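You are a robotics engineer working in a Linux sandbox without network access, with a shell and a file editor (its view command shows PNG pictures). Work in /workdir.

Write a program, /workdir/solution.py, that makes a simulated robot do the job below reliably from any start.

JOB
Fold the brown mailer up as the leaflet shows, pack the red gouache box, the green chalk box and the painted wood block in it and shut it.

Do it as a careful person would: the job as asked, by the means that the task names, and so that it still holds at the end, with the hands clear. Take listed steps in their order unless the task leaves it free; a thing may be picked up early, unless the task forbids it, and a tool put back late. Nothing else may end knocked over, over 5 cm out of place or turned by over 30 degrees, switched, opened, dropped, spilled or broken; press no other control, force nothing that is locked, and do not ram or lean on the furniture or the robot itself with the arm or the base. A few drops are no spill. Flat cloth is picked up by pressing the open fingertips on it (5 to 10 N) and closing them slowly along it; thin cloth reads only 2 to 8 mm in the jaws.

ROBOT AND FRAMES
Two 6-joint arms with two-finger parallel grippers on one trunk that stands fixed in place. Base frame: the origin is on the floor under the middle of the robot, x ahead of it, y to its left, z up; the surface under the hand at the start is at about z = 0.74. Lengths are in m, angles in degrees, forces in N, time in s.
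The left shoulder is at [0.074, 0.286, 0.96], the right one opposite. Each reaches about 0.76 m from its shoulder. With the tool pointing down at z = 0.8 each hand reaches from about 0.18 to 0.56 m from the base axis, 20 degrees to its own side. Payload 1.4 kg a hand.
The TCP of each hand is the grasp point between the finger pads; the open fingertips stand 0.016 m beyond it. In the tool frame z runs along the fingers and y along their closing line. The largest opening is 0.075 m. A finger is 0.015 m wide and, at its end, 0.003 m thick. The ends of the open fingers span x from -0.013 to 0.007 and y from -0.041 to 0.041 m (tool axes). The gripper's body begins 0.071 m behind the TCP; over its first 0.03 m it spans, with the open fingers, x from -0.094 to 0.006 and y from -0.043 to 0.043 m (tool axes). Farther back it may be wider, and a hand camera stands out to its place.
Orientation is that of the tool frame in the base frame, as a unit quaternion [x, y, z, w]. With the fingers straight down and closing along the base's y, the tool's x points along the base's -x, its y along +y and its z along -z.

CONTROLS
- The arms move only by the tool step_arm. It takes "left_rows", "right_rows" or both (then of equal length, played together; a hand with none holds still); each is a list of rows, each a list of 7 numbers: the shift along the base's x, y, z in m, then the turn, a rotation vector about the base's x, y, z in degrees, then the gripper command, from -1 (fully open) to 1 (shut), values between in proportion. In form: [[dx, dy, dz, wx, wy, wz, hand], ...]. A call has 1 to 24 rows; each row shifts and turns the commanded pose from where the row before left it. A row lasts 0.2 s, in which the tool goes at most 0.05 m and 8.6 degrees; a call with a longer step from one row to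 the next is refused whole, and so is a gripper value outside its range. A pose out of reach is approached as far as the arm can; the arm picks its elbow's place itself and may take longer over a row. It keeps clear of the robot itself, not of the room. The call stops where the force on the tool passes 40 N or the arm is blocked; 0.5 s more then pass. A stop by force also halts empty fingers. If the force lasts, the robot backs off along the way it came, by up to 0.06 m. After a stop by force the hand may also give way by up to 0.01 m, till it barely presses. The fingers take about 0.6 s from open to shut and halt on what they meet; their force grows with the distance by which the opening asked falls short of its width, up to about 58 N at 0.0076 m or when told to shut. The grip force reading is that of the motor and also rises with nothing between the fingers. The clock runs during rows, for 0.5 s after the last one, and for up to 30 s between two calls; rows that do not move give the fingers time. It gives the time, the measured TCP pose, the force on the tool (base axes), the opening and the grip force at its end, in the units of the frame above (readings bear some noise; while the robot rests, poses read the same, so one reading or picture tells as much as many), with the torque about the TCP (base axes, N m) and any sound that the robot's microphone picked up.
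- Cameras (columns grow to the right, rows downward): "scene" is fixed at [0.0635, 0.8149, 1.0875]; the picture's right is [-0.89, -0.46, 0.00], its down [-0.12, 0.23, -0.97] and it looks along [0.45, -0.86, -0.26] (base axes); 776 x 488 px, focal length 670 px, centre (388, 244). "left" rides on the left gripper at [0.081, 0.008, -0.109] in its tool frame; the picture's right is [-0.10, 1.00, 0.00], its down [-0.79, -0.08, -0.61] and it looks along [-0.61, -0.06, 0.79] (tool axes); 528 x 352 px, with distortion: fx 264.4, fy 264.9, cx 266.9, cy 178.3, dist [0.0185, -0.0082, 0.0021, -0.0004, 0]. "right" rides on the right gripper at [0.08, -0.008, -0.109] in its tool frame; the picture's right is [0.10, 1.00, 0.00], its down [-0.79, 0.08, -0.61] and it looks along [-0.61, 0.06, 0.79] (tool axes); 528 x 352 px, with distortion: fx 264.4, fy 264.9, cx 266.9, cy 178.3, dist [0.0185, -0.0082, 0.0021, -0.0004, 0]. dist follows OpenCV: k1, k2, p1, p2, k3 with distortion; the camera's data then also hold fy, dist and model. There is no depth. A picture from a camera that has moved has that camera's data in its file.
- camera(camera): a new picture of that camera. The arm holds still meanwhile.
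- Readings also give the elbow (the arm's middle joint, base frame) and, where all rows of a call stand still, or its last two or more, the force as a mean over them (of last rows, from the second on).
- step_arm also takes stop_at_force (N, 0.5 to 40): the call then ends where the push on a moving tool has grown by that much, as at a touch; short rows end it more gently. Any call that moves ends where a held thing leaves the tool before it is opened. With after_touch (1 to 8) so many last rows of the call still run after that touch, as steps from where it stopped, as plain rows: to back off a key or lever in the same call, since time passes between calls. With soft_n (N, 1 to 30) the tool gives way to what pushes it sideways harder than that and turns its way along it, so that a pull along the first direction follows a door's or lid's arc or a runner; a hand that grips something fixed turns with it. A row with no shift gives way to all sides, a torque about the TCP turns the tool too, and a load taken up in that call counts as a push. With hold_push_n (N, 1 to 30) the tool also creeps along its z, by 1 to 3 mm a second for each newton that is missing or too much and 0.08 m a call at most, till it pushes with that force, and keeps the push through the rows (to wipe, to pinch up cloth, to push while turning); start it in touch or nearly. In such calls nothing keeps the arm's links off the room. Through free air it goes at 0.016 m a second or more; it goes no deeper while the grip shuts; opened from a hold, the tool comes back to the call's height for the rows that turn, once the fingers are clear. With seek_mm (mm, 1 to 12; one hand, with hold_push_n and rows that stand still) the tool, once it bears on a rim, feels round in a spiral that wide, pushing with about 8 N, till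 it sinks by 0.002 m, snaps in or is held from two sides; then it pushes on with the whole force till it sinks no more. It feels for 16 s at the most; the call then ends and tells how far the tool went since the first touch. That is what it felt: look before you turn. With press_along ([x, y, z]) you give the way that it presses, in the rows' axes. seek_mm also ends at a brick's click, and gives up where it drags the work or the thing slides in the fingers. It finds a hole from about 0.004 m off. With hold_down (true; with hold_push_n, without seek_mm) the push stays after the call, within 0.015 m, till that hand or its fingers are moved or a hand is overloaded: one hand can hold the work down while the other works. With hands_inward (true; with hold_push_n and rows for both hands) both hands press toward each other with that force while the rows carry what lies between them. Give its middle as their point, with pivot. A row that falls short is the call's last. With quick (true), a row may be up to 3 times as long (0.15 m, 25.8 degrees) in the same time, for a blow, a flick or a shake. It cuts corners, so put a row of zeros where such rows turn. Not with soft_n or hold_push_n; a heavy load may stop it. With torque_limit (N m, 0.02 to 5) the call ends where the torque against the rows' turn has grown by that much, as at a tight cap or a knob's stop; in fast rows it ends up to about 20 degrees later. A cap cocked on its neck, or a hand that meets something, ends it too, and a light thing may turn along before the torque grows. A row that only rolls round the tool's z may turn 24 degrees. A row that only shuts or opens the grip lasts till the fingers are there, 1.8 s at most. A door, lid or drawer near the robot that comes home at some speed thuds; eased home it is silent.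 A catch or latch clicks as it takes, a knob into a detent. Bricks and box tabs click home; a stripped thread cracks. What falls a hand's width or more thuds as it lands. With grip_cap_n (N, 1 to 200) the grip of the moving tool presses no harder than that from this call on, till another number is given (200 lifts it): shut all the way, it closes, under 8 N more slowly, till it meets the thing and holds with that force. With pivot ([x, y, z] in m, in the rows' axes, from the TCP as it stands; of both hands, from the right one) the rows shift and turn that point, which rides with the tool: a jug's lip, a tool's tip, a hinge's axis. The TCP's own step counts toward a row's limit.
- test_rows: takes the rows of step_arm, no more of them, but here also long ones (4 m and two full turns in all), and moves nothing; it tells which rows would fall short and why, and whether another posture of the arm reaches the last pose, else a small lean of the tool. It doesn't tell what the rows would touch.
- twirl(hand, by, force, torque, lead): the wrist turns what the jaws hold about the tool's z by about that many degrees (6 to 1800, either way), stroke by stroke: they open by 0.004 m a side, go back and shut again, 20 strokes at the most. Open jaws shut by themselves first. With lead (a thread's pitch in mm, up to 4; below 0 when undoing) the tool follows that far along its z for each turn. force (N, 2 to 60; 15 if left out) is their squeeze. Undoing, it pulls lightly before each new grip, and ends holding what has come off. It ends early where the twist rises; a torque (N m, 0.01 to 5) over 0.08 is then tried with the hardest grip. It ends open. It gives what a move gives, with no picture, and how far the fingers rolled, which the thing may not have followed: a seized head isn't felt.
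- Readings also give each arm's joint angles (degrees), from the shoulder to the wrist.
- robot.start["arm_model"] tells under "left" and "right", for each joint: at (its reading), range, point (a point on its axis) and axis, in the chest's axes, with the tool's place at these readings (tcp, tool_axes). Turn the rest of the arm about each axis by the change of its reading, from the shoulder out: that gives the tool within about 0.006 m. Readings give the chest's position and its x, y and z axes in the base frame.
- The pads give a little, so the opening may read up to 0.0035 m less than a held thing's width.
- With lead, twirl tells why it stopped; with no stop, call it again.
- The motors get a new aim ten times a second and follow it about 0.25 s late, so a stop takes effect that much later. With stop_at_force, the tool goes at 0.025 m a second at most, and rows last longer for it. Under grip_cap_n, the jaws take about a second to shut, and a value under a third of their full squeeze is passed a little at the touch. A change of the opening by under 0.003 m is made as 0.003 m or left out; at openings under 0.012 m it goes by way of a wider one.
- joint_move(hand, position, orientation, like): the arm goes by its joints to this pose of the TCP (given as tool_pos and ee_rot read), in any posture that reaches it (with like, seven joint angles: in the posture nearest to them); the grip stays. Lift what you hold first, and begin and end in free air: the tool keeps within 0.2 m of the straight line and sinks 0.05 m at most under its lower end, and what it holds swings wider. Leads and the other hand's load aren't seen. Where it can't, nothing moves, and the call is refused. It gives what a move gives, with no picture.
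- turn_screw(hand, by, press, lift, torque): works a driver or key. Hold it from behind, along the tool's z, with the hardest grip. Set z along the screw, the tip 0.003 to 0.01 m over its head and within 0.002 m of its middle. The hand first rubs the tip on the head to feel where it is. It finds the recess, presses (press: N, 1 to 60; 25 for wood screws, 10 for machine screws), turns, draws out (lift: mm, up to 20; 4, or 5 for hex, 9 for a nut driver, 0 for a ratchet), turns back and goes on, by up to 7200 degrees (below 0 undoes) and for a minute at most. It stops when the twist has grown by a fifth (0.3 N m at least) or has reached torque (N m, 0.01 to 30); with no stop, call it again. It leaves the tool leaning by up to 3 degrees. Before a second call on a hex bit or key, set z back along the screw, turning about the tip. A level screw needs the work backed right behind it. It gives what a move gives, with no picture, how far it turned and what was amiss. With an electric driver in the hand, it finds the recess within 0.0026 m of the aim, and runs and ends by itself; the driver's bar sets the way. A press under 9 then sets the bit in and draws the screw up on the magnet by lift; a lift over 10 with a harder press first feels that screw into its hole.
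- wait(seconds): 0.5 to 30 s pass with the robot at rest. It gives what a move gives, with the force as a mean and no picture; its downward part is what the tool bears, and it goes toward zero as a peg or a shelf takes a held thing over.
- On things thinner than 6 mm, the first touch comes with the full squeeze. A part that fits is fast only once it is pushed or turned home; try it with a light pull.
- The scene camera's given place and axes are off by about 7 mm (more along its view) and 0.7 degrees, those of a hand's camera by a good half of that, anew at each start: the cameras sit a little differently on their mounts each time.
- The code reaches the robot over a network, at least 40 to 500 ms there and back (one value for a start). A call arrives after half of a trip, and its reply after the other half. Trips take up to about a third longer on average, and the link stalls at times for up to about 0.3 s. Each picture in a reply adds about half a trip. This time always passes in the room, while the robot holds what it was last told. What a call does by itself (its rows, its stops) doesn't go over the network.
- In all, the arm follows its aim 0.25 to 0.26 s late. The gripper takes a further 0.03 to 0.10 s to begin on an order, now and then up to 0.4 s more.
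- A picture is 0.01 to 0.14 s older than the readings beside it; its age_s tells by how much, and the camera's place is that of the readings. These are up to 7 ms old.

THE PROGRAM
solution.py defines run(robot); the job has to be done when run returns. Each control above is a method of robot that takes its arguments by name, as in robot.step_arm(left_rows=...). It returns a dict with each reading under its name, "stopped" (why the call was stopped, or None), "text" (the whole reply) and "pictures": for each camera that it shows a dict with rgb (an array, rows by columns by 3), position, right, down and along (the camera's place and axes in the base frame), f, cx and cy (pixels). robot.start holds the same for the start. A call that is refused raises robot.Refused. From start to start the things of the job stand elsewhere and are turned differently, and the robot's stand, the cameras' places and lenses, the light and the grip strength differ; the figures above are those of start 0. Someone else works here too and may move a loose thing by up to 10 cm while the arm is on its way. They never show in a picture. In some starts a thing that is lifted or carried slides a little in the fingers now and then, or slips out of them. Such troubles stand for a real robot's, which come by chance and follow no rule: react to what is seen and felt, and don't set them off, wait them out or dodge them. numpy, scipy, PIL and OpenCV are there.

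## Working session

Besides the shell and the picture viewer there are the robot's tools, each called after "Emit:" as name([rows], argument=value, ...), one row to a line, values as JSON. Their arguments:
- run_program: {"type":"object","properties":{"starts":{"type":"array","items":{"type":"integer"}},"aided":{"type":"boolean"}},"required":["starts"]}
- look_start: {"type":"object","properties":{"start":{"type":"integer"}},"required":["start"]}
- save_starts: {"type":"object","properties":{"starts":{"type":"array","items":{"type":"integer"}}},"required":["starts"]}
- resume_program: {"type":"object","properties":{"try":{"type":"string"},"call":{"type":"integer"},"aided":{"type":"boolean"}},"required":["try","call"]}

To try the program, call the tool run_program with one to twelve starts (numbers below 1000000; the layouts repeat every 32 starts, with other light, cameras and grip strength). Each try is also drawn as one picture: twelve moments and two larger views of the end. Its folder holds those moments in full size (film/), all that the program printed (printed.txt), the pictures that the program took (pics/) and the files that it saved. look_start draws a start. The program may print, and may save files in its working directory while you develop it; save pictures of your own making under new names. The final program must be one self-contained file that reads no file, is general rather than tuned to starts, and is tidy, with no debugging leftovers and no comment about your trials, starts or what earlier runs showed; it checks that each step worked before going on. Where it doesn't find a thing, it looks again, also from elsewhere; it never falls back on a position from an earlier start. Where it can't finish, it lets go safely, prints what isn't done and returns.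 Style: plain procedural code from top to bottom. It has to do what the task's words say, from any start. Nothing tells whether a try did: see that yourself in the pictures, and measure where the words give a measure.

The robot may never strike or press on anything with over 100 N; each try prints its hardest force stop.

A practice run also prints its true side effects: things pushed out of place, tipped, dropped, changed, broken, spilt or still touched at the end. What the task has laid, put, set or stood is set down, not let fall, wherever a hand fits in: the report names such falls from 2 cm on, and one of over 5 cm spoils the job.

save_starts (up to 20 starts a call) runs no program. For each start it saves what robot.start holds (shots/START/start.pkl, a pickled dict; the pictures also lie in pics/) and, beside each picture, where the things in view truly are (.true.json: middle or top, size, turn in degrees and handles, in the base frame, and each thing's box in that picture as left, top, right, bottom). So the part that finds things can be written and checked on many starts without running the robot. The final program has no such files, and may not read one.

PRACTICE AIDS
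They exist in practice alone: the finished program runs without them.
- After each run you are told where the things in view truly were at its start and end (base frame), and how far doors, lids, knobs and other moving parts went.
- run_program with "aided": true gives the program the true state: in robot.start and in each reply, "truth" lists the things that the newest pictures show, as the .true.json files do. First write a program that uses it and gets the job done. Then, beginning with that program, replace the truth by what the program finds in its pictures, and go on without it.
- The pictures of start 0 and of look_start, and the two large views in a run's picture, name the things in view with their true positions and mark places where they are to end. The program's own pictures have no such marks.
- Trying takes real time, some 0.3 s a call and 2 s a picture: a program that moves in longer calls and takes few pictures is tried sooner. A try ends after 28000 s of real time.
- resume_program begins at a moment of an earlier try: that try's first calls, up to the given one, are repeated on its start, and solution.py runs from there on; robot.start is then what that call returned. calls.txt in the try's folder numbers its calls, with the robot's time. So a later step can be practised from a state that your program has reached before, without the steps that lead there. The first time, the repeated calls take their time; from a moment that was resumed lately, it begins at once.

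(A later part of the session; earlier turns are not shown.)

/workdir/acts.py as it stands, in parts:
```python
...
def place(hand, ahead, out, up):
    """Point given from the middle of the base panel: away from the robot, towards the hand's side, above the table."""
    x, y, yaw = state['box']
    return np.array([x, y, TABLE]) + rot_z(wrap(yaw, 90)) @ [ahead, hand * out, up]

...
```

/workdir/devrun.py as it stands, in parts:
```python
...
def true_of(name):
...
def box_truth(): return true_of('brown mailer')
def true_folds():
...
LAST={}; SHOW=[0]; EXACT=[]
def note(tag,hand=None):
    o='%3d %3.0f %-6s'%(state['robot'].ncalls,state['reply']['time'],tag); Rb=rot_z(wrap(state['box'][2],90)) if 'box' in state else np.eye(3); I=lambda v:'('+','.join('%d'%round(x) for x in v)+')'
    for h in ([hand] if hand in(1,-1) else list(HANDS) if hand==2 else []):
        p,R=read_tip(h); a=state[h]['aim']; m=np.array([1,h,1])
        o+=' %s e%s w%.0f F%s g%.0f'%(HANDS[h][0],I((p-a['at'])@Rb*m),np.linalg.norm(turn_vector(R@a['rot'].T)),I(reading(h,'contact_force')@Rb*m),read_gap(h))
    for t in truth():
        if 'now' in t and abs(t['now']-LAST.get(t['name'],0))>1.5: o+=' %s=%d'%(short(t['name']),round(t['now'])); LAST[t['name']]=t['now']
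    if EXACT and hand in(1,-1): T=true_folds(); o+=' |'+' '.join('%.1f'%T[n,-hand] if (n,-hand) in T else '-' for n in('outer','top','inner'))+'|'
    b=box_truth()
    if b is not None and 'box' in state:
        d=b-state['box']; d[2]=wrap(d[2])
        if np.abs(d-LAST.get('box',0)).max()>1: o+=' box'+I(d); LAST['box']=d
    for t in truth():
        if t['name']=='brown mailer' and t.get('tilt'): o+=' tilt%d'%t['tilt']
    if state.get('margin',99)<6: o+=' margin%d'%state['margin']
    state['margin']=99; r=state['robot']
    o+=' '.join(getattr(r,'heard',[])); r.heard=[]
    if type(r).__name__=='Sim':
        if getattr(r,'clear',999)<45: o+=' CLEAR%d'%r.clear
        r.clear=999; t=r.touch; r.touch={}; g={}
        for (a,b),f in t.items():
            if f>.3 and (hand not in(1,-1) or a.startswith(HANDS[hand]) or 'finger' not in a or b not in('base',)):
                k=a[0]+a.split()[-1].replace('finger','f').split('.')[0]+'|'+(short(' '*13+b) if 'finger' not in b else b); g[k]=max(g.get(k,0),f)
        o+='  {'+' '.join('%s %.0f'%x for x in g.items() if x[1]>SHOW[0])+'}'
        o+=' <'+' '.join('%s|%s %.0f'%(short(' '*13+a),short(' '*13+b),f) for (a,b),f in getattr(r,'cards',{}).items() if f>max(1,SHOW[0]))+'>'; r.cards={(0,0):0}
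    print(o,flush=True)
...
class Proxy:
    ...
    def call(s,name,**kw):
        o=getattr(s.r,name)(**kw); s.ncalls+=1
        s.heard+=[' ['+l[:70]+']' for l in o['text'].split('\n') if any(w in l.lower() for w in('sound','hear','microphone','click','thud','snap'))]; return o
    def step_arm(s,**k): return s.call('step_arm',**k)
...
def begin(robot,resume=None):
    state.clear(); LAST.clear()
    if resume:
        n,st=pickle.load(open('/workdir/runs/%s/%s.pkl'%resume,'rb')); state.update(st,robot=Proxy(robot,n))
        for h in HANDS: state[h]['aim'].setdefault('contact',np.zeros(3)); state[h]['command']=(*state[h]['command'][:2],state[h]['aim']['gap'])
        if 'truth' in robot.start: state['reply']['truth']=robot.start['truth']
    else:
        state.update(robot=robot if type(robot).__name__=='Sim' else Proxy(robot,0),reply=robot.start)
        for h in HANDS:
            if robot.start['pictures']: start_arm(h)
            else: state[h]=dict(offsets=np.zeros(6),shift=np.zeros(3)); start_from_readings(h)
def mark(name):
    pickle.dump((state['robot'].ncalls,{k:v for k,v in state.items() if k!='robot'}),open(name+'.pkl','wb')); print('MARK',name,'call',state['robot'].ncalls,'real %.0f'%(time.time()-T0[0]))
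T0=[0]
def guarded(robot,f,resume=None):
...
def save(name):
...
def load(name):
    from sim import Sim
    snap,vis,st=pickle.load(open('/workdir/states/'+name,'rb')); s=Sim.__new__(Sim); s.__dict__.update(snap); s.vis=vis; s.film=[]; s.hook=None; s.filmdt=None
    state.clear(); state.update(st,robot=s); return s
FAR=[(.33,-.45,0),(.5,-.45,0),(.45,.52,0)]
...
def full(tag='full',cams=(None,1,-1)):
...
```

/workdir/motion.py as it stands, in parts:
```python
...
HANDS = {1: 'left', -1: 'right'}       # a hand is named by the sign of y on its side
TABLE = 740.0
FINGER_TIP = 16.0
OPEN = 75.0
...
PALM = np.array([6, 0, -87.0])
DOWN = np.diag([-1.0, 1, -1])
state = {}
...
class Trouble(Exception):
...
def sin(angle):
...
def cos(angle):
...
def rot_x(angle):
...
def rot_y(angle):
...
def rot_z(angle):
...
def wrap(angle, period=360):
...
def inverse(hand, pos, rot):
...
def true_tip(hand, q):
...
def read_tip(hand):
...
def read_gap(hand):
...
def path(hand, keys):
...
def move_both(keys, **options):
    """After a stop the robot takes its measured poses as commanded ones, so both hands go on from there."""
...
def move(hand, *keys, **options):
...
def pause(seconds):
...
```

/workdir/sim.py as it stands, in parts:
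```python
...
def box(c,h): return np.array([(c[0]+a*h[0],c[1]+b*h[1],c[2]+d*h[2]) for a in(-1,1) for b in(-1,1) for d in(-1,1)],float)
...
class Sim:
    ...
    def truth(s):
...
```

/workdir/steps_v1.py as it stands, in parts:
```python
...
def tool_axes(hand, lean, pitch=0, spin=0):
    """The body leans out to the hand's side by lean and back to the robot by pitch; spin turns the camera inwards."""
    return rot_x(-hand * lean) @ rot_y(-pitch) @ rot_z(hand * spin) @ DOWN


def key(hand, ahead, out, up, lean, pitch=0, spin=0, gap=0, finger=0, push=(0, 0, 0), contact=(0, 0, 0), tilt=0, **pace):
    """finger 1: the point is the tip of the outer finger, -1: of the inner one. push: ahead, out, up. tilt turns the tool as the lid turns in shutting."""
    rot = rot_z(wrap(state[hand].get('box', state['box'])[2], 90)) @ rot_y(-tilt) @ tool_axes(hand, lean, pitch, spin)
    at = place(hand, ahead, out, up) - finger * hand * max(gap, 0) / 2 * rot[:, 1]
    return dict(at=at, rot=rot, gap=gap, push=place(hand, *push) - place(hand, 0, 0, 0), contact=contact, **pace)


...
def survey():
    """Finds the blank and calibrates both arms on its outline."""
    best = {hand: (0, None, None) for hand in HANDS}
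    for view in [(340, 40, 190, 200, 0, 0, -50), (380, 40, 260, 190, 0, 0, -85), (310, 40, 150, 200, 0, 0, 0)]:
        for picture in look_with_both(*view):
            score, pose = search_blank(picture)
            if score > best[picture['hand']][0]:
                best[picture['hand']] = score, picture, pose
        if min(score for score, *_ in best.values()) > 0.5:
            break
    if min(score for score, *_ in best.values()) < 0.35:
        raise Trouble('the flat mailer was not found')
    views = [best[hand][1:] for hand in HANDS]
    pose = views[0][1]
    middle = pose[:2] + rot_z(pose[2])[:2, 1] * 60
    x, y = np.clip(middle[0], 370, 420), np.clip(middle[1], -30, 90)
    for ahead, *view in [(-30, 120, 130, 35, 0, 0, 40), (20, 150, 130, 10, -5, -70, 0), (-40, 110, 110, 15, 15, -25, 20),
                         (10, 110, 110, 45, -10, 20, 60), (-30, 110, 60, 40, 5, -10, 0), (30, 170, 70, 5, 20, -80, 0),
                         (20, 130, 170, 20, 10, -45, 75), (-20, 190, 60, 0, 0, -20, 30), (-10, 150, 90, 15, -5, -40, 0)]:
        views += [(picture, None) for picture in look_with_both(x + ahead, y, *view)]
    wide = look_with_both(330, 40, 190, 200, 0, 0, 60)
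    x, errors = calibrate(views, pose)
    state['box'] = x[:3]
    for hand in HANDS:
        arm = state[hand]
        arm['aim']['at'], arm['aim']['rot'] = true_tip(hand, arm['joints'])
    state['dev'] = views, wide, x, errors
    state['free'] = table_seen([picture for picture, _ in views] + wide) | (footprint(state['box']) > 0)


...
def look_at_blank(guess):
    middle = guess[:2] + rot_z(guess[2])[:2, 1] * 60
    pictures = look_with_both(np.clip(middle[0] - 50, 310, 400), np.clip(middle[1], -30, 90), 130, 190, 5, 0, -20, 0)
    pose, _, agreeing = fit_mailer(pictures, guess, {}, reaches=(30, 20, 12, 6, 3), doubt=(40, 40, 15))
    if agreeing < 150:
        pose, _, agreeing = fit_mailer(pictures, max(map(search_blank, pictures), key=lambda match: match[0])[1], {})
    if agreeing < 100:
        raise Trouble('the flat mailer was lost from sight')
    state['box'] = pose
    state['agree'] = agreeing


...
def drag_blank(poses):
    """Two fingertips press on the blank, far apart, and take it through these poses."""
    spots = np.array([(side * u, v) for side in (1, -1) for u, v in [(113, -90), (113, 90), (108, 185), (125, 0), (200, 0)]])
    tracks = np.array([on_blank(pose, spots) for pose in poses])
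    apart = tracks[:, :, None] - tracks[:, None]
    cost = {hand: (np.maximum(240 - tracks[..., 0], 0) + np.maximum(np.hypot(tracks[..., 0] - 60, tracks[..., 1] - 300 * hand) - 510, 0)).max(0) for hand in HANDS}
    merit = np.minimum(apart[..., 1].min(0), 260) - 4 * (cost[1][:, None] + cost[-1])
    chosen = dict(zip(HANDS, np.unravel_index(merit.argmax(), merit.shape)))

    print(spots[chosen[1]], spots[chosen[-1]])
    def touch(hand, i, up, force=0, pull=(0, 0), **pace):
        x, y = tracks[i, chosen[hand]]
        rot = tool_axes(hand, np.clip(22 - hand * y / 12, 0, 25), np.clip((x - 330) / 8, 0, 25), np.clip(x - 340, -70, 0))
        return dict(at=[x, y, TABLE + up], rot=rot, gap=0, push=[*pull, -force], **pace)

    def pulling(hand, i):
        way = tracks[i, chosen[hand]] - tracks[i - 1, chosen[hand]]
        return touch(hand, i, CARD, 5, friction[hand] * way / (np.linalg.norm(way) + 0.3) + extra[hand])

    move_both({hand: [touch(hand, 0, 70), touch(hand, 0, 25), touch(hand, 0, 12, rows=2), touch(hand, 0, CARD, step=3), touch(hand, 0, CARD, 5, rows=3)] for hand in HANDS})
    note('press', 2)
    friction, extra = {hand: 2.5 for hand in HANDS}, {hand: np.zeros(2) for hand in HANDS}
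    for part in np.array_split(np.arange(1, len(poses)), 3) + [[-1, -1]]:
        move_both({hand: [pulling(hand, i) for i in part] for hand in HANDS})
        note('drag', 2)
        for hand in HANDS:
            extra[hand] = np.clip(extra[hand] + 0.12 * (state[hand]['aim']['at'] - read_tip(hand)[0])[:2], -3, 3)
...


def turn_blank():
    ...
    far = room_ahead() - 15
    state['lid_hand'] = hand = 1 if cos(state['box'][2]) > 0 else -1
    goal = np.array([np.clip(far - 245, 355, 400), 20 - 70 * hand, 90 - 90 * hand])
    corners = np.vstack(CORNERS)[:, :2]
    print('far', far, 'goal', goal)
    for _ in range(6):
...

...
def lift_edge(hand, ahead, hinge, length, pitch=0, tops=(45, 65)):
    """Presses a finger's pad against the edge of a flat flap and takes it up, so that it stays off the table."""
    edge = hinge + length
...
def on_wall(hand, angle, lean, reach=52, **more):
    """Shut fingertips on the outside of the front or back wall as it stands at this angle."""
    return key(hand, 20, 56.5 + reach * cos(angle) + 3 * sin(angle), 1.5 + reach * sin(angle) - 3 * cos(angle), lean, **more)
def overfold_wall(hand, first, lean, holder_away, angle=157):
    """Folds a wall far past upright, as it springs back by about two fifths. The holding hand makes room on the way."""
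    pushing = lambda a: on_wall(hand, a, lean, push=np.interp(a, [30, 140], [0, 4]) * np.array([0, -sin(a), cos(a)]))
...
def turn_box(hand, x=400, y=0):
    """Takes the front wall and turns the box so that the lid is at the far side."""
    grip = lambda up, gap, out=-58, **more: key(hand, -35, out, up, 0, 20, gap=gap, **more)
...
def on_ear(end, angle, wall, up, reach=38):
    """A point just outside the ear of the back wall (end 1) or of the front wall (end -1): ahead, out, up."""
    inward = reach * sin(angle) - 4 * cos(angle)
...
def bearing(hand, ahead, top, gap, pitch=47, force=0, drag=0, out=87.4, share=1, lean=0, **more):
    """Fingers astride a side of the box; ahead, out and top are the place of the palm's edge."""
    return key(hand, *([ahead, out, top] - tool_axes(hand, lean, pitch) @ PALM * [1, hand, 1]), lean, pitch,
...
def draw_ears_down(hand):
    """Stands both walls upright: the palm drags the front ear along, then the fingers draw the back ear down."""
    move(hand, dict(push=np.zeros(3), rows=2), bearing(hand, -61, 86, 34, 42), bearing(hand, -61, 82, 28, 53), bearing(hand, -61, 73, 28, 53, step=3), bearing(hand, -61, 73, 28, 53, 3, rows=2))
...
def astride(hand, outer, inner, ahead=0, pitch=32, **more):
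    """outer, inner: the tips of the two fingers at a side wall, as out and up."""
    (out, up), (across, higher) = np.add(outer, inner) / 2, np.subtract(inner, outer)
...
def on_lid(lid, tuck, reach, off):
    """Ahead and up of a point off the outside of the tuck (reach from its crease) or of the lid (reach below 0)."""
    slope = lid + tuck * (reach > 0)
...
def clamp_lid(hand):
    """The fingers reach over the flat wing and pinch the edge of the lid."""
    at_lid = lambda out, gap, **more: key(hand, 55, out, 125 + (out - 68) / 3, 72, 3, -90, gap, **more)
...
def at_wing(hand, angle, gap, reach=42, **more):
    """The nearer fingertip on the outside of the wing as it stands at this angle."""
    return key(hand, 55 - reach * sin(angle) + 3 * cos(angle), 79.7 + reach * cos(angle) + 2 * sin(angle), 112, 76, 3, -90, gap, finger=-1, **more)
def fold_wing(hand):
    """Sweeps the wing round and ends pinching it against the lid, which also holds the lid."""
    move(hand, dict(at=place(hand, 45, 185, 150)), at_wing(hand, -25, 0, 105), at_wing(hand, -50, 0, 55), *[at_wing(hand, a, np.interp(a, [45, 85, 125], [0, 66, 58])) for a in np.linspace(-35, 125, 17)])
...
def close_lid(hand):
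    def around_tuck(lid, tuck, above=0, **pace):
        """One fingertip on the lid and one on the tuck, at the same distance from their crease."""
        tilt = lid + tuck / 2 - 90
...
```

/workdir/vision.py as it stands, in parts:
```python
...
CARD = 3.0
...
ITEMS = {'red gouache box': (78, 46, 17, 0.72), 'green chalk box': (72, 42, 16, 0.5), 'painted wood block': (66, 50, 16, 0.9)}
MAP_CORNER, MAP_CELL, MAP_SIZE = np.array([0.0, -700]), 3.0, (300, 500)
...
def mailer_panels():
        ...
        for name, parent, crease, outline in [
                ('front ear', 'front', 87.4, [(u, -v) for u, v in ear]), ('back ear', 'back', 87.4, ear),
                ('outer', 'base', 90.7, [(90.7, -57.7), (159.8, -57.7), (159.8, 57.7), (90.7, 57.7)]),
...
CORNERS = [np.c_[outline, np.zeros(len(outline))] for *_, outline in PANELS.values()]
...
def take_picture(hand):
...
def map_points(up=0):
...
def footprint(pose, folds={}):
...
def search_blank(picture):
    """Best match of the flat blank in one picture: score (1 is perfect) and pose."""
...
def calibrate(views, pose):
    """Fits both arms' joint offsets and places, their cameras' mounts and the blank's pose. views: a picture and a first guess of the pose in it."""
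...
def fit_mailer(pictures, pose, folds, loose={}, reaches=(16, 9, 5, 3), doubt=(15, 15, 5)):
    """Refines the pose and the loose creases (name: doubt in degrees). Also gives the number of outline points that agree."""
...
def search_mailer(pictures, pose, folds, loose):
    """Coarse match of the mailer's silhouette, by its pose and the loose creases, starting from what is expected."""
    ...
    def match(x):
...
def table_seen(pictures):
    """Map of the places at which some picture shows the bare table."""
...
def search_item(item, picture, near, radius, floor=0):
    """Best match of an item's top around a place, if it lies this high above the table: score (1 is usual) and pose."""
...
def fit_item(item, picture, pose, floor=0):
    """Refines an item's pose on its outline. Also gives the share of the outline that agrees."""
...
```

```bash
cd /workdir; cat > steps.py <<'E'
from vision import *

PACKING_PITCH = 33


def place(hand, ahead, out, up):
    """Point given from the middle of the base panel: away from the robot, towards the hand's side, above the table."""
    x, y, yaw = state['box']
    return np.array([x, y, TABLE]) + rot_z(wrap(yaw, 90)) @ [ahead, hand * out, up]


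def tool_axes(hand, lean, pitch=0, spin=0):
    """The body leans out to the hand's side by lean and back to the robot by pitch; spin turns the camera inwards."""
    return rot_x(-hand * lean) @ rot_y(-pitch) @ rot_z(hand * spin) @ DOWN


def key(hand, ahead, out, up, lean, pitch=0, spin=0, gap=0, finger=0, push=(0, 0, 0), contact=(0, 0, 0), tilt=0, **pace):
    """finger 1: the point is the tip of the outer finger, -1: of the inner one. push: ahead, out, up. tilt turns the tool as the lid turns in shutting."""
    rot = rot_z(wrap(state['box'][2], 90)) @ rot_y(-tilt) @ tool_axes(hand, lean, pitch, spin)
    at = place(hand, ahead, out, up) - finger * hand * max(gap, 0) / 2 * rot[:, 1]
    return dict(at=at, rot=rot, gap=gap, push=place(hand, *push) - place(hand, 0, 0, 0), contact=contact, **pace)


def rise(hand, up=150):
    at = state[hand]['aim']['at']
    return [dict(push=np.zeros(3), at=at + [0, 0, 6]), dict(at=[at[0], at[1], max(TABLE + up, at[2] + 6)])]


def let_go(hand, gap=40, back=70):
    aim = state[hand]['aim']
    return [dict(gap=gap, push=np.zeros(3), rows=3), dict(at=aim['at'] - back * aim['rot'][:, 2])]


def aside(hand):
    return key(hand, -35, 200, 120, 20, 25)


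def withdraw():
    """Lets go of whatever is held and takes both hands up and out of the way."""
    for hand in HANDS:
        state[hand]['aim']['gap'] = read_gap(hand)
        for keys in (lambda: let_go(hand, min(read_gap(hand) + 16, OPEN)), lambda: rise(hand, 255 if hand * read_tip(hand)[0][1] < 100 else 130),
                     lambda: [dict(at=[350, 310 * hand, TABLE + 220], rot=tool_axes(hand, 10, 15))]):
            try:
                move(hand, *keys())
            except Trouble as trouble:
                print(trouble)


def need(fact, what):
    if not fact:
        raise Trouble(what)


def pinching(hand, layers):
    return abs(read_gap(hand) - CARD * layers) < 2.2


def persist(what, step, *arguments, tries=4):
    """A step looks first, does what is still missing and tells whether it found its work done."""
    for _ in range(tries + 1):
        try:
            if step(*arguments):
                return
        except Trouble as trouble:
            print('Trying again:', trouble)
            withdraw()
    raise Trouble(what)


def look_with_both(x, y, out, up, lean, pitch, spin, gap=OPEN):
    move_both({hand: [dict(at=[x, y + hand * out, TABLE + up], rot=tool_axes(hand, lean, pitch, spin), gap=gap, push=np.zeros(3))] for hand in HANDS})
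    return [take_picture(hand) for hand in HANDS]


def survey():
    """Finds the blank and calibrates both arms on its outline."""
    best = {hand: (0, None, None) for hand in HANDS}
    for view in [(340, 40, 190, 200, 0, 0, -50), (380, 40, 260, 190, 0, 0, -85), (310, 40, 150, 200, 0, 0, 0)]:
        for picture in look_with_both(*view):
            score, pose = search_blank(picture)
            if score > best[picture['hand']][0]:
                best[picture['hand']] = score, picture, pose
        if min(score for score, *_ in best.values()) > 0.5:
            break
    need(min(score for score, *_ in best.values()) > 0.35, 'the flat mailer was not found')
    views = [best[hand][1:] for hand in HANDS]
    pose = views[0][1]
    middle = pose[:2] + rot_z(pose[2])[:2, 1] * 60
    x, y = np.clip(middle[0], 370, 420), np.clip(middle[1], -30, 90)
    for ahead, *view in [(-30, 120, 130, 35, 0, 0, 40), (20, 150, 130, 10, -5, -70, 0), (-40, 110, 110, 15, 15, -25, 20),
                         (10, 110, 110, 45, -10, 20, 60), (-30, 110, 60, 40, 5, -10, 0), (30, 170, 70, 5, 20, -80, 0),
                         (20, 130, 170, 20, 10, -45, 75), (-20, 190, 60, 0, 0, -20, 30), (-10, 150, 90, 15, -5, -40, 0)]:
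        views += [(picture, None) for picture in look_with_both(x + ahead, y, *view)]
    x, errors = calibrate(views, pose)
    state.update(box=x[:3], folds={}, items={}, table=table_seen([picture for picture, _ in views]) | (footprint(x[:3]) > 0))
    for hand in HANDS:
        arm = state[hand]
        arm['aim']['at'], arm['aim']['rot'] = true_tip(hand, arm['joints'])
    state['edge'] = map_points()[..., 0][(table_seen([picture for picture, _ in views]).sum(1) > 15)].min()
    note('survey')


def find_items(items, views=1):
    """Looks over both sides of the table, from one place after the other, until these items are found."""
    best = {item: (0.6, None) for item in items}
    for count, view in enumerate([(300, 0, 340, 200, 0, 0, 0), (390, 0, 250, 200, 0, 0, 65), (420, 0, 400, 170, 0, 0, -70), (300, 0, 220, 170, 0, 10, -15)], 1):
        pictures = look_with_both(*view)
        state['table'] |= table_seen(pictures)
        for item in items:
            for picture in pictures:
                score, pose = search_item(item, picture, [410, 300 * picture['hand']], 290)
                if score > best[item][0]:
                    best[item] = score, fit_item(item, picture, pose)[0]
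        if count >= views and min(score for score, _ in best.values()) > 0.7:
            break
    for item, (_, pose) in best.items():
        need(pose is not None, 'the %s was not found' % item)
        state['items'][item] = pose
    state['found'] = best


def grip_axes(heading, pitch):
    return rot_z(heading) @ rot_y(-pitch) @ DOWN


def over_item(pose, heading, pitch, up, gap, back=0, **pace):
    return dict(at=[pose[0] - back * cos(heading), pose[1] - back * sin(heading), TABLE + up], rot=grip_axes(heading, pitch), gap=gap, push=np.zeros(3), **pace)


def room_at_item(hand, pose, heading, pitch):
    """The least room that the arm has, in its joints and beside the robot's platform, in reaching down to an item."""
    room = []
    for point in over_item(pose, heading, pitch, 7, 0), over_item(pose, heading, pitch, 55, 0, 20):
        parts = point['at'] + np.array([(89, 0, -136), (-44, 0, -182), (-90, 0, -80)]) @ point['rot'].T
        room += [inverse(hand, point['at'] - FINGER_TIP * point['rot'][:, 2], point['rot'])[1] - 8,
                 np.hypot(np.maximum(parts[:, 0] - 150, 0), np.maximum(parts[:, 2] - 893, 0)).min() - 45]
    return min(room)


def grip_for(pose):
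    """Hand, heading and pitch for taking an item by its long sides, with the pitch for packing if there is room."""
    hand = 1 if pose[1] > 0 else -1
    for pitch in range(PACKING_PITCH, -30, -6):
        room, heading = max((room_at_item(hand, pose, heading, pitch), heading) for heading in wrap(pose[2] + np.array([0, 180])))
        if room > 0:
            return hand, heading, pitch
    raise Trouble('an item lies out of reach')


def holding(hand, item):
    return abs(read_gap(hand) - ITEMS[item][1] + 1) < 5


def pick_up(item):
    """Looks at the item from just above until it lies where the hand expects it, then takes it a little off the table."""
    for _ in range(7):
        pose = state['items'][item]
        hand, heading, pitch = grip_for(pose)
        move(hand, *rise(hand, 55), dict(at=[np.clip(pose[0], 350, 480), np.clip(hand * pose[1], 220, 400) * hand, TABLE + 130], rot=grip_axes(wrap(heading) / 2, 15), gap=OPEN),
             over_item(pose, heading, pitch, 55, OPEN, 20), dict(rows=2))
        picture = take_picture(hand)
        score, seen = search_item(item, picture, pose, 130)
        if score < 0.6:
            move(hand, *rise(hand))
            find_items([item])
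            continue
        state['items'][item] = seen = fit_item(item, picture, seen)[0]
        note('hover', hand); state['hovered'](item, score, picture)
        if np.hypot(*(seen - pose)[:2]) > 15 or abs(wrap(seen[2] - heading, 180)) > 8:
            continue
        heading += wrap(seen[2] - heading, 180)
        over = lambda *height_and_gap, **pace: over_item(seen, heading, pitch, *height_and_gap, **pace)
        move(hand, over(28, OPEN, rows=3), over(7, OPEN, step=4), over(7, OPEN, rows=2), over(7, 0), dict(rows=6), grip_cap_n=12)
        note('grasp', hand)
        if holding(hand, item):
            move(hand, over(30, 0, rows=3))
            if holding(hand, item):
                return hand, heading, pitch
        move(hand, over(7, 0, rows=2), dict(gap=OPEN))
    raise Trouble('the %s could not be picked up' % item)


def distance_from(mask):
    return MAP_CELL * cv2.distanceTransform(np.uint8(mask == 0), cv2.DIST_L2, 3)


def distance_to(pose):
    return np.linalg.norm(map_points()[..., :2] - pose[:2], axis=2)


def put_aside(item, hand, heading, pitch):
    """Sets the item down on a free place beside the work, lying so that it can be taken for packing."""
    room = distance_from(state['work area'] | ~state['table'])
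    for other, pose in state['items'].items():
        if other != item:
            room = np.minimum(room, distance_to(pose) - 45)
    points = map_points()[::3, ::3].reshape(-1, 3)
    merit = 6 * np.minimum(room[::3, ::3].ravel(), 65) - np.linalg.norm(points[:, :2] - [400, 370 * hand], axis=1)
    spots = (points[i] * [1, 1, 0] for i in np.argsort(-merit)[:1500])
    spot = next((spot for spot in spots if min(room_at_item(hand, spot, 0, tilt) for tilt in (pitch, PACKING_PITCH)) > 4), state['items'][item])
    move(hand, over_item(spot, 0, pitch, 35, 0, step=25))
    carried = holding(hand, item)
    move(hand, over_item(spot, 0, pitch, 16, 0, rows=2), over_item(spot, 0, pitch, 5, 0, step=3), dict(rows=2), dict(gap=OPEN), over_item(spot, 0, pitch, 120, OPEN))
    note('parked', hand)
    state['items'][item] = spot
    if not carried:
        find_items([item])


def blank_route():
    """Poses that take the blank crosswise, with the lid before one hand and the front wall before the other."""
    pose, hand, far = state['box'], state['lid_hand'], state['far']
    change = np.r_[[np.clip(far - 245, 355, 400), 20 - 70 * hand] - pose[:2], wrap(90 - 90 * hand - pose[2])]
    poses = pose + np.outer(np.linspace(0, 1, 4 + int(max(abs(change[2]) / 3, np.hypot(*change[:2]) / 8))), change)
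    corners = np.vstack(CORNERS)[:, :2]
    for later in poses[1:]:
        later[0] -= max(0, on_blank(later, corners)[:, 0].max() - max(far, on_blank(pose, corners)[:, 0].max()))
    return poses


def clear_work_area():
    find_items(ITEMS, views=2)
    for pose in state['items'].values():
        state['table'] |= distance_to(pose) < 70
    state['table'] = cv2.morphologyEx(np.uint8(state['table']), cv2.MORPH_CLOSE, np.ones((13, 13))) > 0
    x, y, _ = np.moveaxis(map_points(), -1, 0)
    state['far'] = x[~state['table'] & (x > 560) & (abs(y - 20) < 170)].min(initial=800) - 15
    state['lid_hand'] = 1 if cos(state['box'][2]) > 0 else -1
    state['work area'] = sum(footprint(pose) for pose in blank_route()) + (np.hypot(x - 400, y) < 245) + ((abs(x - 390) < 80) & (abs(y) < 285)) > 0
    room = distance_from(state['work area'])
    state['surveyed']()
    for item, pose in list(state['items'].items()):
        if room[distance_to(pose) < MAP_CELL].min(initial=999) < 55:
            put_aside(item, *pick_up(item))


def look_at_blank(guess):
    middle = guess[:2] + rot_z(guess[2])[:2, 1] * 60
    pictures = look_with_both(np.clip(middle[0] - 50, 310, 400), np.clip(middle[1], -30, 90), 130, 190, 5, 0, -20, 0)
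    pose, _, agreeing = fit_mailer(pictures, guess, {}, reaches=(30, 20, 12, 6, 3), doubt=(40, 40, 15))
    if agreeing < 150:
        pose, _, agreeing = fit_mailer(pictures, max(map(search_blank, pictures), key=lambda match: match[0])[1], {})
    need(agreeing > 100, 'the flat mailer was lost from sight')
    state['box'] = pose
    note('seen %d' % agreeing)


def on_blank(pose, points):
    return np.asarray(points) @ rot_z(pose[2])[:2, :2].T + pose[:2]


def drag_blank(poses):
    """Two fingertips press on the blank, far apart, and take it through these poses."""
    spots = np.array([(side * u, v) for side in (1, -1) for u, v in [(113, -90), (113, 90), (108, 185), (125, 0), (200, 0)]])
    tracks = np.array([on_blank(pose, spots) for pose in poses])
    apart = tracks[:, :, None] - tracks[:, None]
    cost = {hand: (np.maximum(max(240, state['edge'] + 20) - tracks[..., 0], 0) + np.maximum(np.hypot(tracks[..., 0] - 60, tracks[..., 1] - 300 * hand) - 510, 0)).max(0)
            for hand in HANDS}
    merit = np.minimum(apart[..., 1].min(0), 260) - 4 * (cost[1][:, None] + cost[-1])
    chosen = dict(zip(HANDS, np.unravel_index(merit.argmax(), merit.shape)))

    def touch(hand, i, up, force=0, pull=(0, 0), **pace):
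        x, y = tracks[i, chosen[hand]]
        rot = tool_axes(hand, np.clip(22 - hand * y / 12, 0, 25), np.clip((x - 330) / 8, 0, 25), np.clip(x - 340, -70, 0))
        return dict(at=[x, y, TABLE + up], rot=rot, gap=0, push=[*pull, -force], **pace)

    def pulling(hand, i):
        way = tracks[i, chosen[hand]] - tracks[i - 1, chosen[hand]]
        return touch(hand, i, CARD, 5, 2.5 * way / (np.linalg.norm(way) + 0.3) + extra[hand])

    move_both({hand: [touch(hand, 0, 70), touch(hand, 0, 25), touch(hand, 0, 12, rows=2), touch(hand, 0, CARD, step=3), touch(hand, 0, CARD, 5, rows=3)] for hand in HANDS})
    extra = {hand: np.zeros(2) for hand in HANDS}
    for part in np.array_split(np.arange(1, len(poses)), 3) + [[-1, -1]]:
        move_both({hand: [pulling(hand, i) for i in part] for hand in HANDS})
        for hand in HANDS:
            extra[hand] = np.clip(extra[hand] + 0.12 * (state[hand]['aim']['at'] - read_tip(hand)[0])[:2], -3, 3)
    note('drag', 2)
    move_both({hand: [touch(hand, -1, CARD, 3, rows=2), touch(hand, -1, 10), touch(hand, -1, 70)] for hand in HANDS})
    state['box'] = poses[-1]


def turn_blank():
    look_at_blank(state['box'])
    poses = blank_route()
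    turn, shift = abs(poses[-1, 2] - poses[0, 2]), np.hypot(*(poses[-1] - poses[0])[:2])
    if turn < 4 and shift < 15:
        return True
    drag_blank(poses[:int(np.ceil(len(poses) / np.ceil(max(turn / 50, shift / 130))))])


def look_at_box(loose, outs={1: 150, -1: 150}, up=170):
    """Finds the mailer anew, and the angles of the loose creases. outs: how far to its side each looking hand stands."""
    move_both({hand: [key(hand, -70, out, up, out / 15, 15, -50)] for hand, out in outs.items()})
    pictures = [take_picture(hand) for hand in outs]
    fits = []
    for shift in [(0, 0, 0)] + [(80 * cos(angle), 80 * sin(angle), 0) for angle in range(0, 360, 45)]:
        pose = search_mailer(pictures, state['box'] + shift, state['folds'], [])[0] if any(shift) else state['box']
        fits.append(fit_mailer(pictures, *search_mailer(pictures, pose, state['folds'], loose), dict.fromkeys(loose, 8)))
        if fits[-1][2] > 75 * len(outs):
            break
    pose, folds, agreeing = max(fits, key=lambda fit: fit[2])
    pose, folds = state['looked'](pictures, loose, pose, folds, agreeing, len(fits))
    need(agreeing > 30 * len(outs), 'the mailer was lost from sight')
    state.update(box=pose, folds=folds)
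    return [folds[name] for name in loose]


def hold(hand, ahead, out, lean, pitch=0, spin=0, force=15, over=110):
    k = lambda up, **more: key(hand, ahead, out, up, lean, pitch, spin, **more)
    return [k(over), k(25), k(12, rows=2), k(CARD, step=3), k(CARD, push=(0, 0, -force), rows=3)]


def lift_edge(hand, ahead, hinge, length, pitch=0, tops=(45, 65)):
    """Presses a finger's pad against the edge of a flat flap and takes it up, so that it stays off the table."""
    edge = hinge + length
    k = lambda out, up, lean=8, **more: key(hand, ahead, out, up + 6 * sin(pitch), lean, pitch, gap=60, finger=1, **more)
    arc = lambda a, f=8, **more: k(hinge + length * cos(a), length * sin(a), 8 - min(a, 24), push=(0, -f * cos(a), -f * sin(a) / 2), **more)
    for top in tops:
        move(hand, k(edge + 16, 45), k(edge + 16, 20), k(edge + 16, 7, rows=2), k(edge + 16, 0, step=3), k(edge + 16, 0, push=(0, 0, -2)),
             k(edge, 0, push=(0, -3, -2), step=3), k(edge, 0, push=(0, -8, -4), rows=4))
        move(hand, arc(1, rows=2), arc(14, rows=4), arc(28, rows=4), *[arc(a) for a in range(32, top + 1, 4)])
        note('top', hand)
        move(hand, arc(top, 0, rows=2), k(edge + 16, 50, rows=4))
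    note('set', hand)


def settle(hand):
    """Leans harder by as much as the fingertips trail their aim."""
    aim = state[hand]['aim']
    move(hand, dict(push=aim['push'] + np.clip((aim['at'] - read_tip(hand)[0]) * [0.3, 0.3, 0.5], -4, 4), rows=2))


def look_at_walls():
    return look_at_box(['front', 'back'], {state['lid_hand']: 290, -state['lid_hand']: 190}, 190)


def start_front_wall():
    """Lifts the front wall's edge off the table, so that a finger can get under it later."""
    hand = state['lid_hand']
    if state['folds'].get('front') and look_at_walls()[0] > 12:
        return True
    move_both({hand: hold(hand, 10, 10, 42), -hand: [key(-hand, 25, 150, 120, 8, gap=60)]})
    lift_edge(-hand, 25, 56.5, 68.5)
    move(hand, *rise(hand, 60))
    state['folds']['front'] = 20


def on_wall(hand, angle, lean, reach=52, **more):
    """Shut fingertips on the outside of the front or back wall as it stands at this angle."""
    return key(hand, 20, 56.5 + reach * cos(angle) + 3 * sin(angle), 1.5 + reach * sin(angle) - 3 * cos(angle), lean, **more)


def overfold_wall(hand, first, leans):
    """Folds a wall far past upright, as it springs back by about two fifths."""
    lean = lambda angle: np.interp(angle, [40, 95], leans)
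    move(hand, *[on_wall(hand, a, lean(a), push=np.interp(a, [30, 140], [0, 4]) * np.array([0, -sin(a), cos(a)])) for a in np.linspace(first, 144, 13)])
    pause(5)
    note('dwelt', hand)
    move(hand, *[on_wall(hand, a, leans[1]) for a in np.linspace(144, 70, 8)[1:]])


def pull_lid_up(hand):
    """Takes the tuck and pulls the lid and the back wall up with it, so that they stay off the table."""
    def holding_tuck(back, slope, gap=0, beyond=0, pull=2, **pace):
        out, up = 56.5 + 178.8 * cos(back) + (44 + beyond) * cos(slope), 1.5 + 178.8 * sin(back) + (44 + beyond) * sin(slope)
        return key(hand, 0, out, up, 90 - slope, 20, gap=gap, push=(0, pull * cos(back), pull * sin(back)), **pace)

    move_both({hand: [key(hand, 0, 320, 90, 10)], -hand: [key(-hand, 0, 130, 100, 20)]})
    move(-hand, *hold(-hand, -20, -165, 38, over=80))
    lift_edge(hand, 0, 235.3, 63.7)
    move(-hand, *rise(-hand, 40), *hold(-hand, 0, 25, 55, force=18, over=70))
    move(hand, holding_tuck(0, 42, 70, 61, 0), holding_tuck(0, 42, 70, 4, 0, step=12), holding_tuck(0, 42, pull=0, rows=6), dict(rows=4), grip_cap_n=25)
    note('pinch', hand)
    need(pinching(hand, 1), 'the fingers missed the tuck')
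    move(hand, *[holding_tuck(*shape) for shape in np.linspace((0, 42), (85, 72), 17)[1:]])
    note('up', hand)
    pause(2)
    move(hand, *[holding_tuck(*shape, pull=1) for shape in np.linspace((85, 72), (45, 52), 7)[1:]], holding_tuck(45, 52, 40, pull=0, rows=4), holding_tuck(45, 52, 40, 45, 0))
    note('let go', hand)


def fold_back_wall():
    hand = state['lid_hand']
    angle = state['folds'].get('back', 0) > 10 and look_at_walls()[1]
    if angle > 70:
        return True
    state['folds'].update(back=81, tuck=8)
    if angle < 10:
        pull_lid_up(hand)
    else:
        move(-hand, *hold(-hand, 0, 25, 55, force=18, over=90))
    move(hand, key(hand, 10, 325, 150, 45), key(hand, 10, 310, 36, 60), key(hand, 10, 200, 24, 62), on_wall(hand, 35, 62, step=12))
    note('under', hand)
    overfold_wall(hand, 45, (62, 40))
    move(hand, key(hand, 10, 190, 60, 40), key(hand, 0, 280, 120, 30))
    move(-hand, key(-hand, 0, 25, CARD + 3, 55, rows=3), key(-hand, 0, 120, 70, 55))
    note('free', hand)


def over_lid(hand):
    """The way of the hand on the lid's side over the standing lid to the middle of the box."""
    return [key(hand, 0, 240, 270, 25, 35), key(hand, 0, 0, 275, 10, 38), key(hand, 0, -25, 200, 0, 30)]


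def fold_front_wall():
    hand = -state['lid_hand']
    if state['folds']['front'] > 70 and look_at_walls()[0] > 70:
        return True
    state['folds']['front'] = 81
    move(-hand, *over_lid(-hand), key(-hand, -20, -20, 40, 0, 30), *hold(-hand, -20, 20, 0, 30, over=30))
    note('hold', -hand)
    move(hand, key(hand, 20, 150, 60, 45), key(hand, 20, 145, 25, 45), key(hand, 20, 140, 8, 45), on_wall(hand, 10, 45, 58, rows=2))
    overfold_wall(hand, 25, (48, 48))
    move(hand, key(hand, 10, 130, 110, 30), key(hand, 0, 190, 150, 20))
    move(-hand, *rise(-hand, 30), key(-hand, -20, -20, 60, 0, 30), *over_lid(-hand)[::-1])
    note('free', hand)


def turn_box():
    """Takes the front wall and turns the box so that the lid is at the far side."""
    hand = state['lid_hand']
    if abs(wrap(state['box'][2] + 90)) < 45:
        look_at_box(['front', 'back'])
        return True
    grip = lambda up, gap, out=-58, **more: key(hand, -35, out, up, 0, 20, gap=gap, **more)
    move_both({hand: over_lid(hand), -hand: [key(-hand, 0, 330, 150, 20)]})
    move(hand, grip(110, 0, -20), grip(110, 70, -52), grip(42, 70, -52), grip(42, 0, -56, rows=5), dict(rows=4), grip_cap_n=25)
    note('grip', hand)
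    need(pinching(hand, 1), 'the fingers missed the front wall')
    first, aim = state['box'], state[hand]['aim']
    change = np.r_[[400, 0] - first[:2], wrap(-90 - first[2])]
    middle = np.r_[first[:2], 0]
    move(hand, *[dict(at=middle + np.r_[t * change[:2], 0] + rot_z(t * change[2]) @ (aim['at'] - middle), rot=rot_z(t * change[2]) @ aim['rot'])
                 for t in np.linspace(0, 1, 21)[1:]])
    state['box'] = first + change
    move(hand, dict(gap=40, rows=4), *rise(hand, 130))
    note('turned', hand)


def on_ear(end, angle, wall, up, reach=38):
    """A point just outside the ear of the back wall (end 1) or of the front wall (end -1): ahead, out, up."""
    inward = reach * sin(angle) - 4 * cos(angle)
    return end * (56.5 + up * cos(wall) - inward * sin(wall)), 87.4 + reach * cos(angle) + 4 * sin(angle), 1.5 + up * sin(wall) + inward * cos(wall)


def sweep_back_ear(hand):
    def sweeping(a):
        tip = on_ear(1, a, np.interp(a, [90, 168], [86, 60]), 30, np.interp(a, [70, 120], [30, 35]))
        return key(hand, *tip, np.interp(a, [70, 130], [62, 46]), np.interp(a, [20, 120], [-13, 35]), np.interp(a, [60, 130], [0, 35]))

    move(hand, key(hand, 20, 220, 80, 50, 10), key(hand, 95, 190, 35, 62, -10), key(hand, 95, 121, 30, 62, -10, step=15))
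    for part in np.split(np.linspace(0, 158, 21), 3):
        move(hand, *map(sweeping, part))
        note('sweep', hand)
    settle(hand)
    pause(3)
    note('dwelt', hand)
    move(hand, *map(sweeping, (145, 130, 110, 90)), key(hand, 5, 150, 55, 50, 25, 10))
    note('free', hand)


def erect_back_wall(hand):
    on_wing = lambda ahead, out=115, **more: key(hand, ahead, out, 112, 58, 12, **more)
    move(hand, key(hand, 40, 230, 110, 50, 10), on_wing(150, 190), on_wing(150), on_wing(60, step=10), dict(rows=3))
    move(hand, on_wing(100, step=8), on_wing(100, 200), aside(hand))
    note('erect', hand)


def pinch_front_ear(hand):
    """One finger sweeps the ear round, then both pinch it against the wall. Tells whether it was between them."""
    def far_finger(ahead, out, up, gap, pitch=0, spin=-90, **more):
        return key(hand, ahead, out, up, 47, pitch, spin, gap, finger=1, **more)

    sweeping = lambda a: far_finger(*on_ear(-1, a, 88, 28), np.interp(a, [65, 95], [0, 64]), np.interp(a, [30, 85], [22, 0]), np.interp(a, [55, 85], [-112, -90]))
    move(hand, far_finger(0, 190, 70, 0, 0), far_finger(-65, 165, 35, 0, 5, -100), far_finger(-88, 150, 30, 0, 10, -112), far_finger(-88, 128, 28, 0, 15, -112, step=15),
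         *map(sweeping, np.linspace(0, 60, 7)))
    note('sweep', hand)
    move(hand, *map(sweeping, np.linspace(70, 115, 6)))
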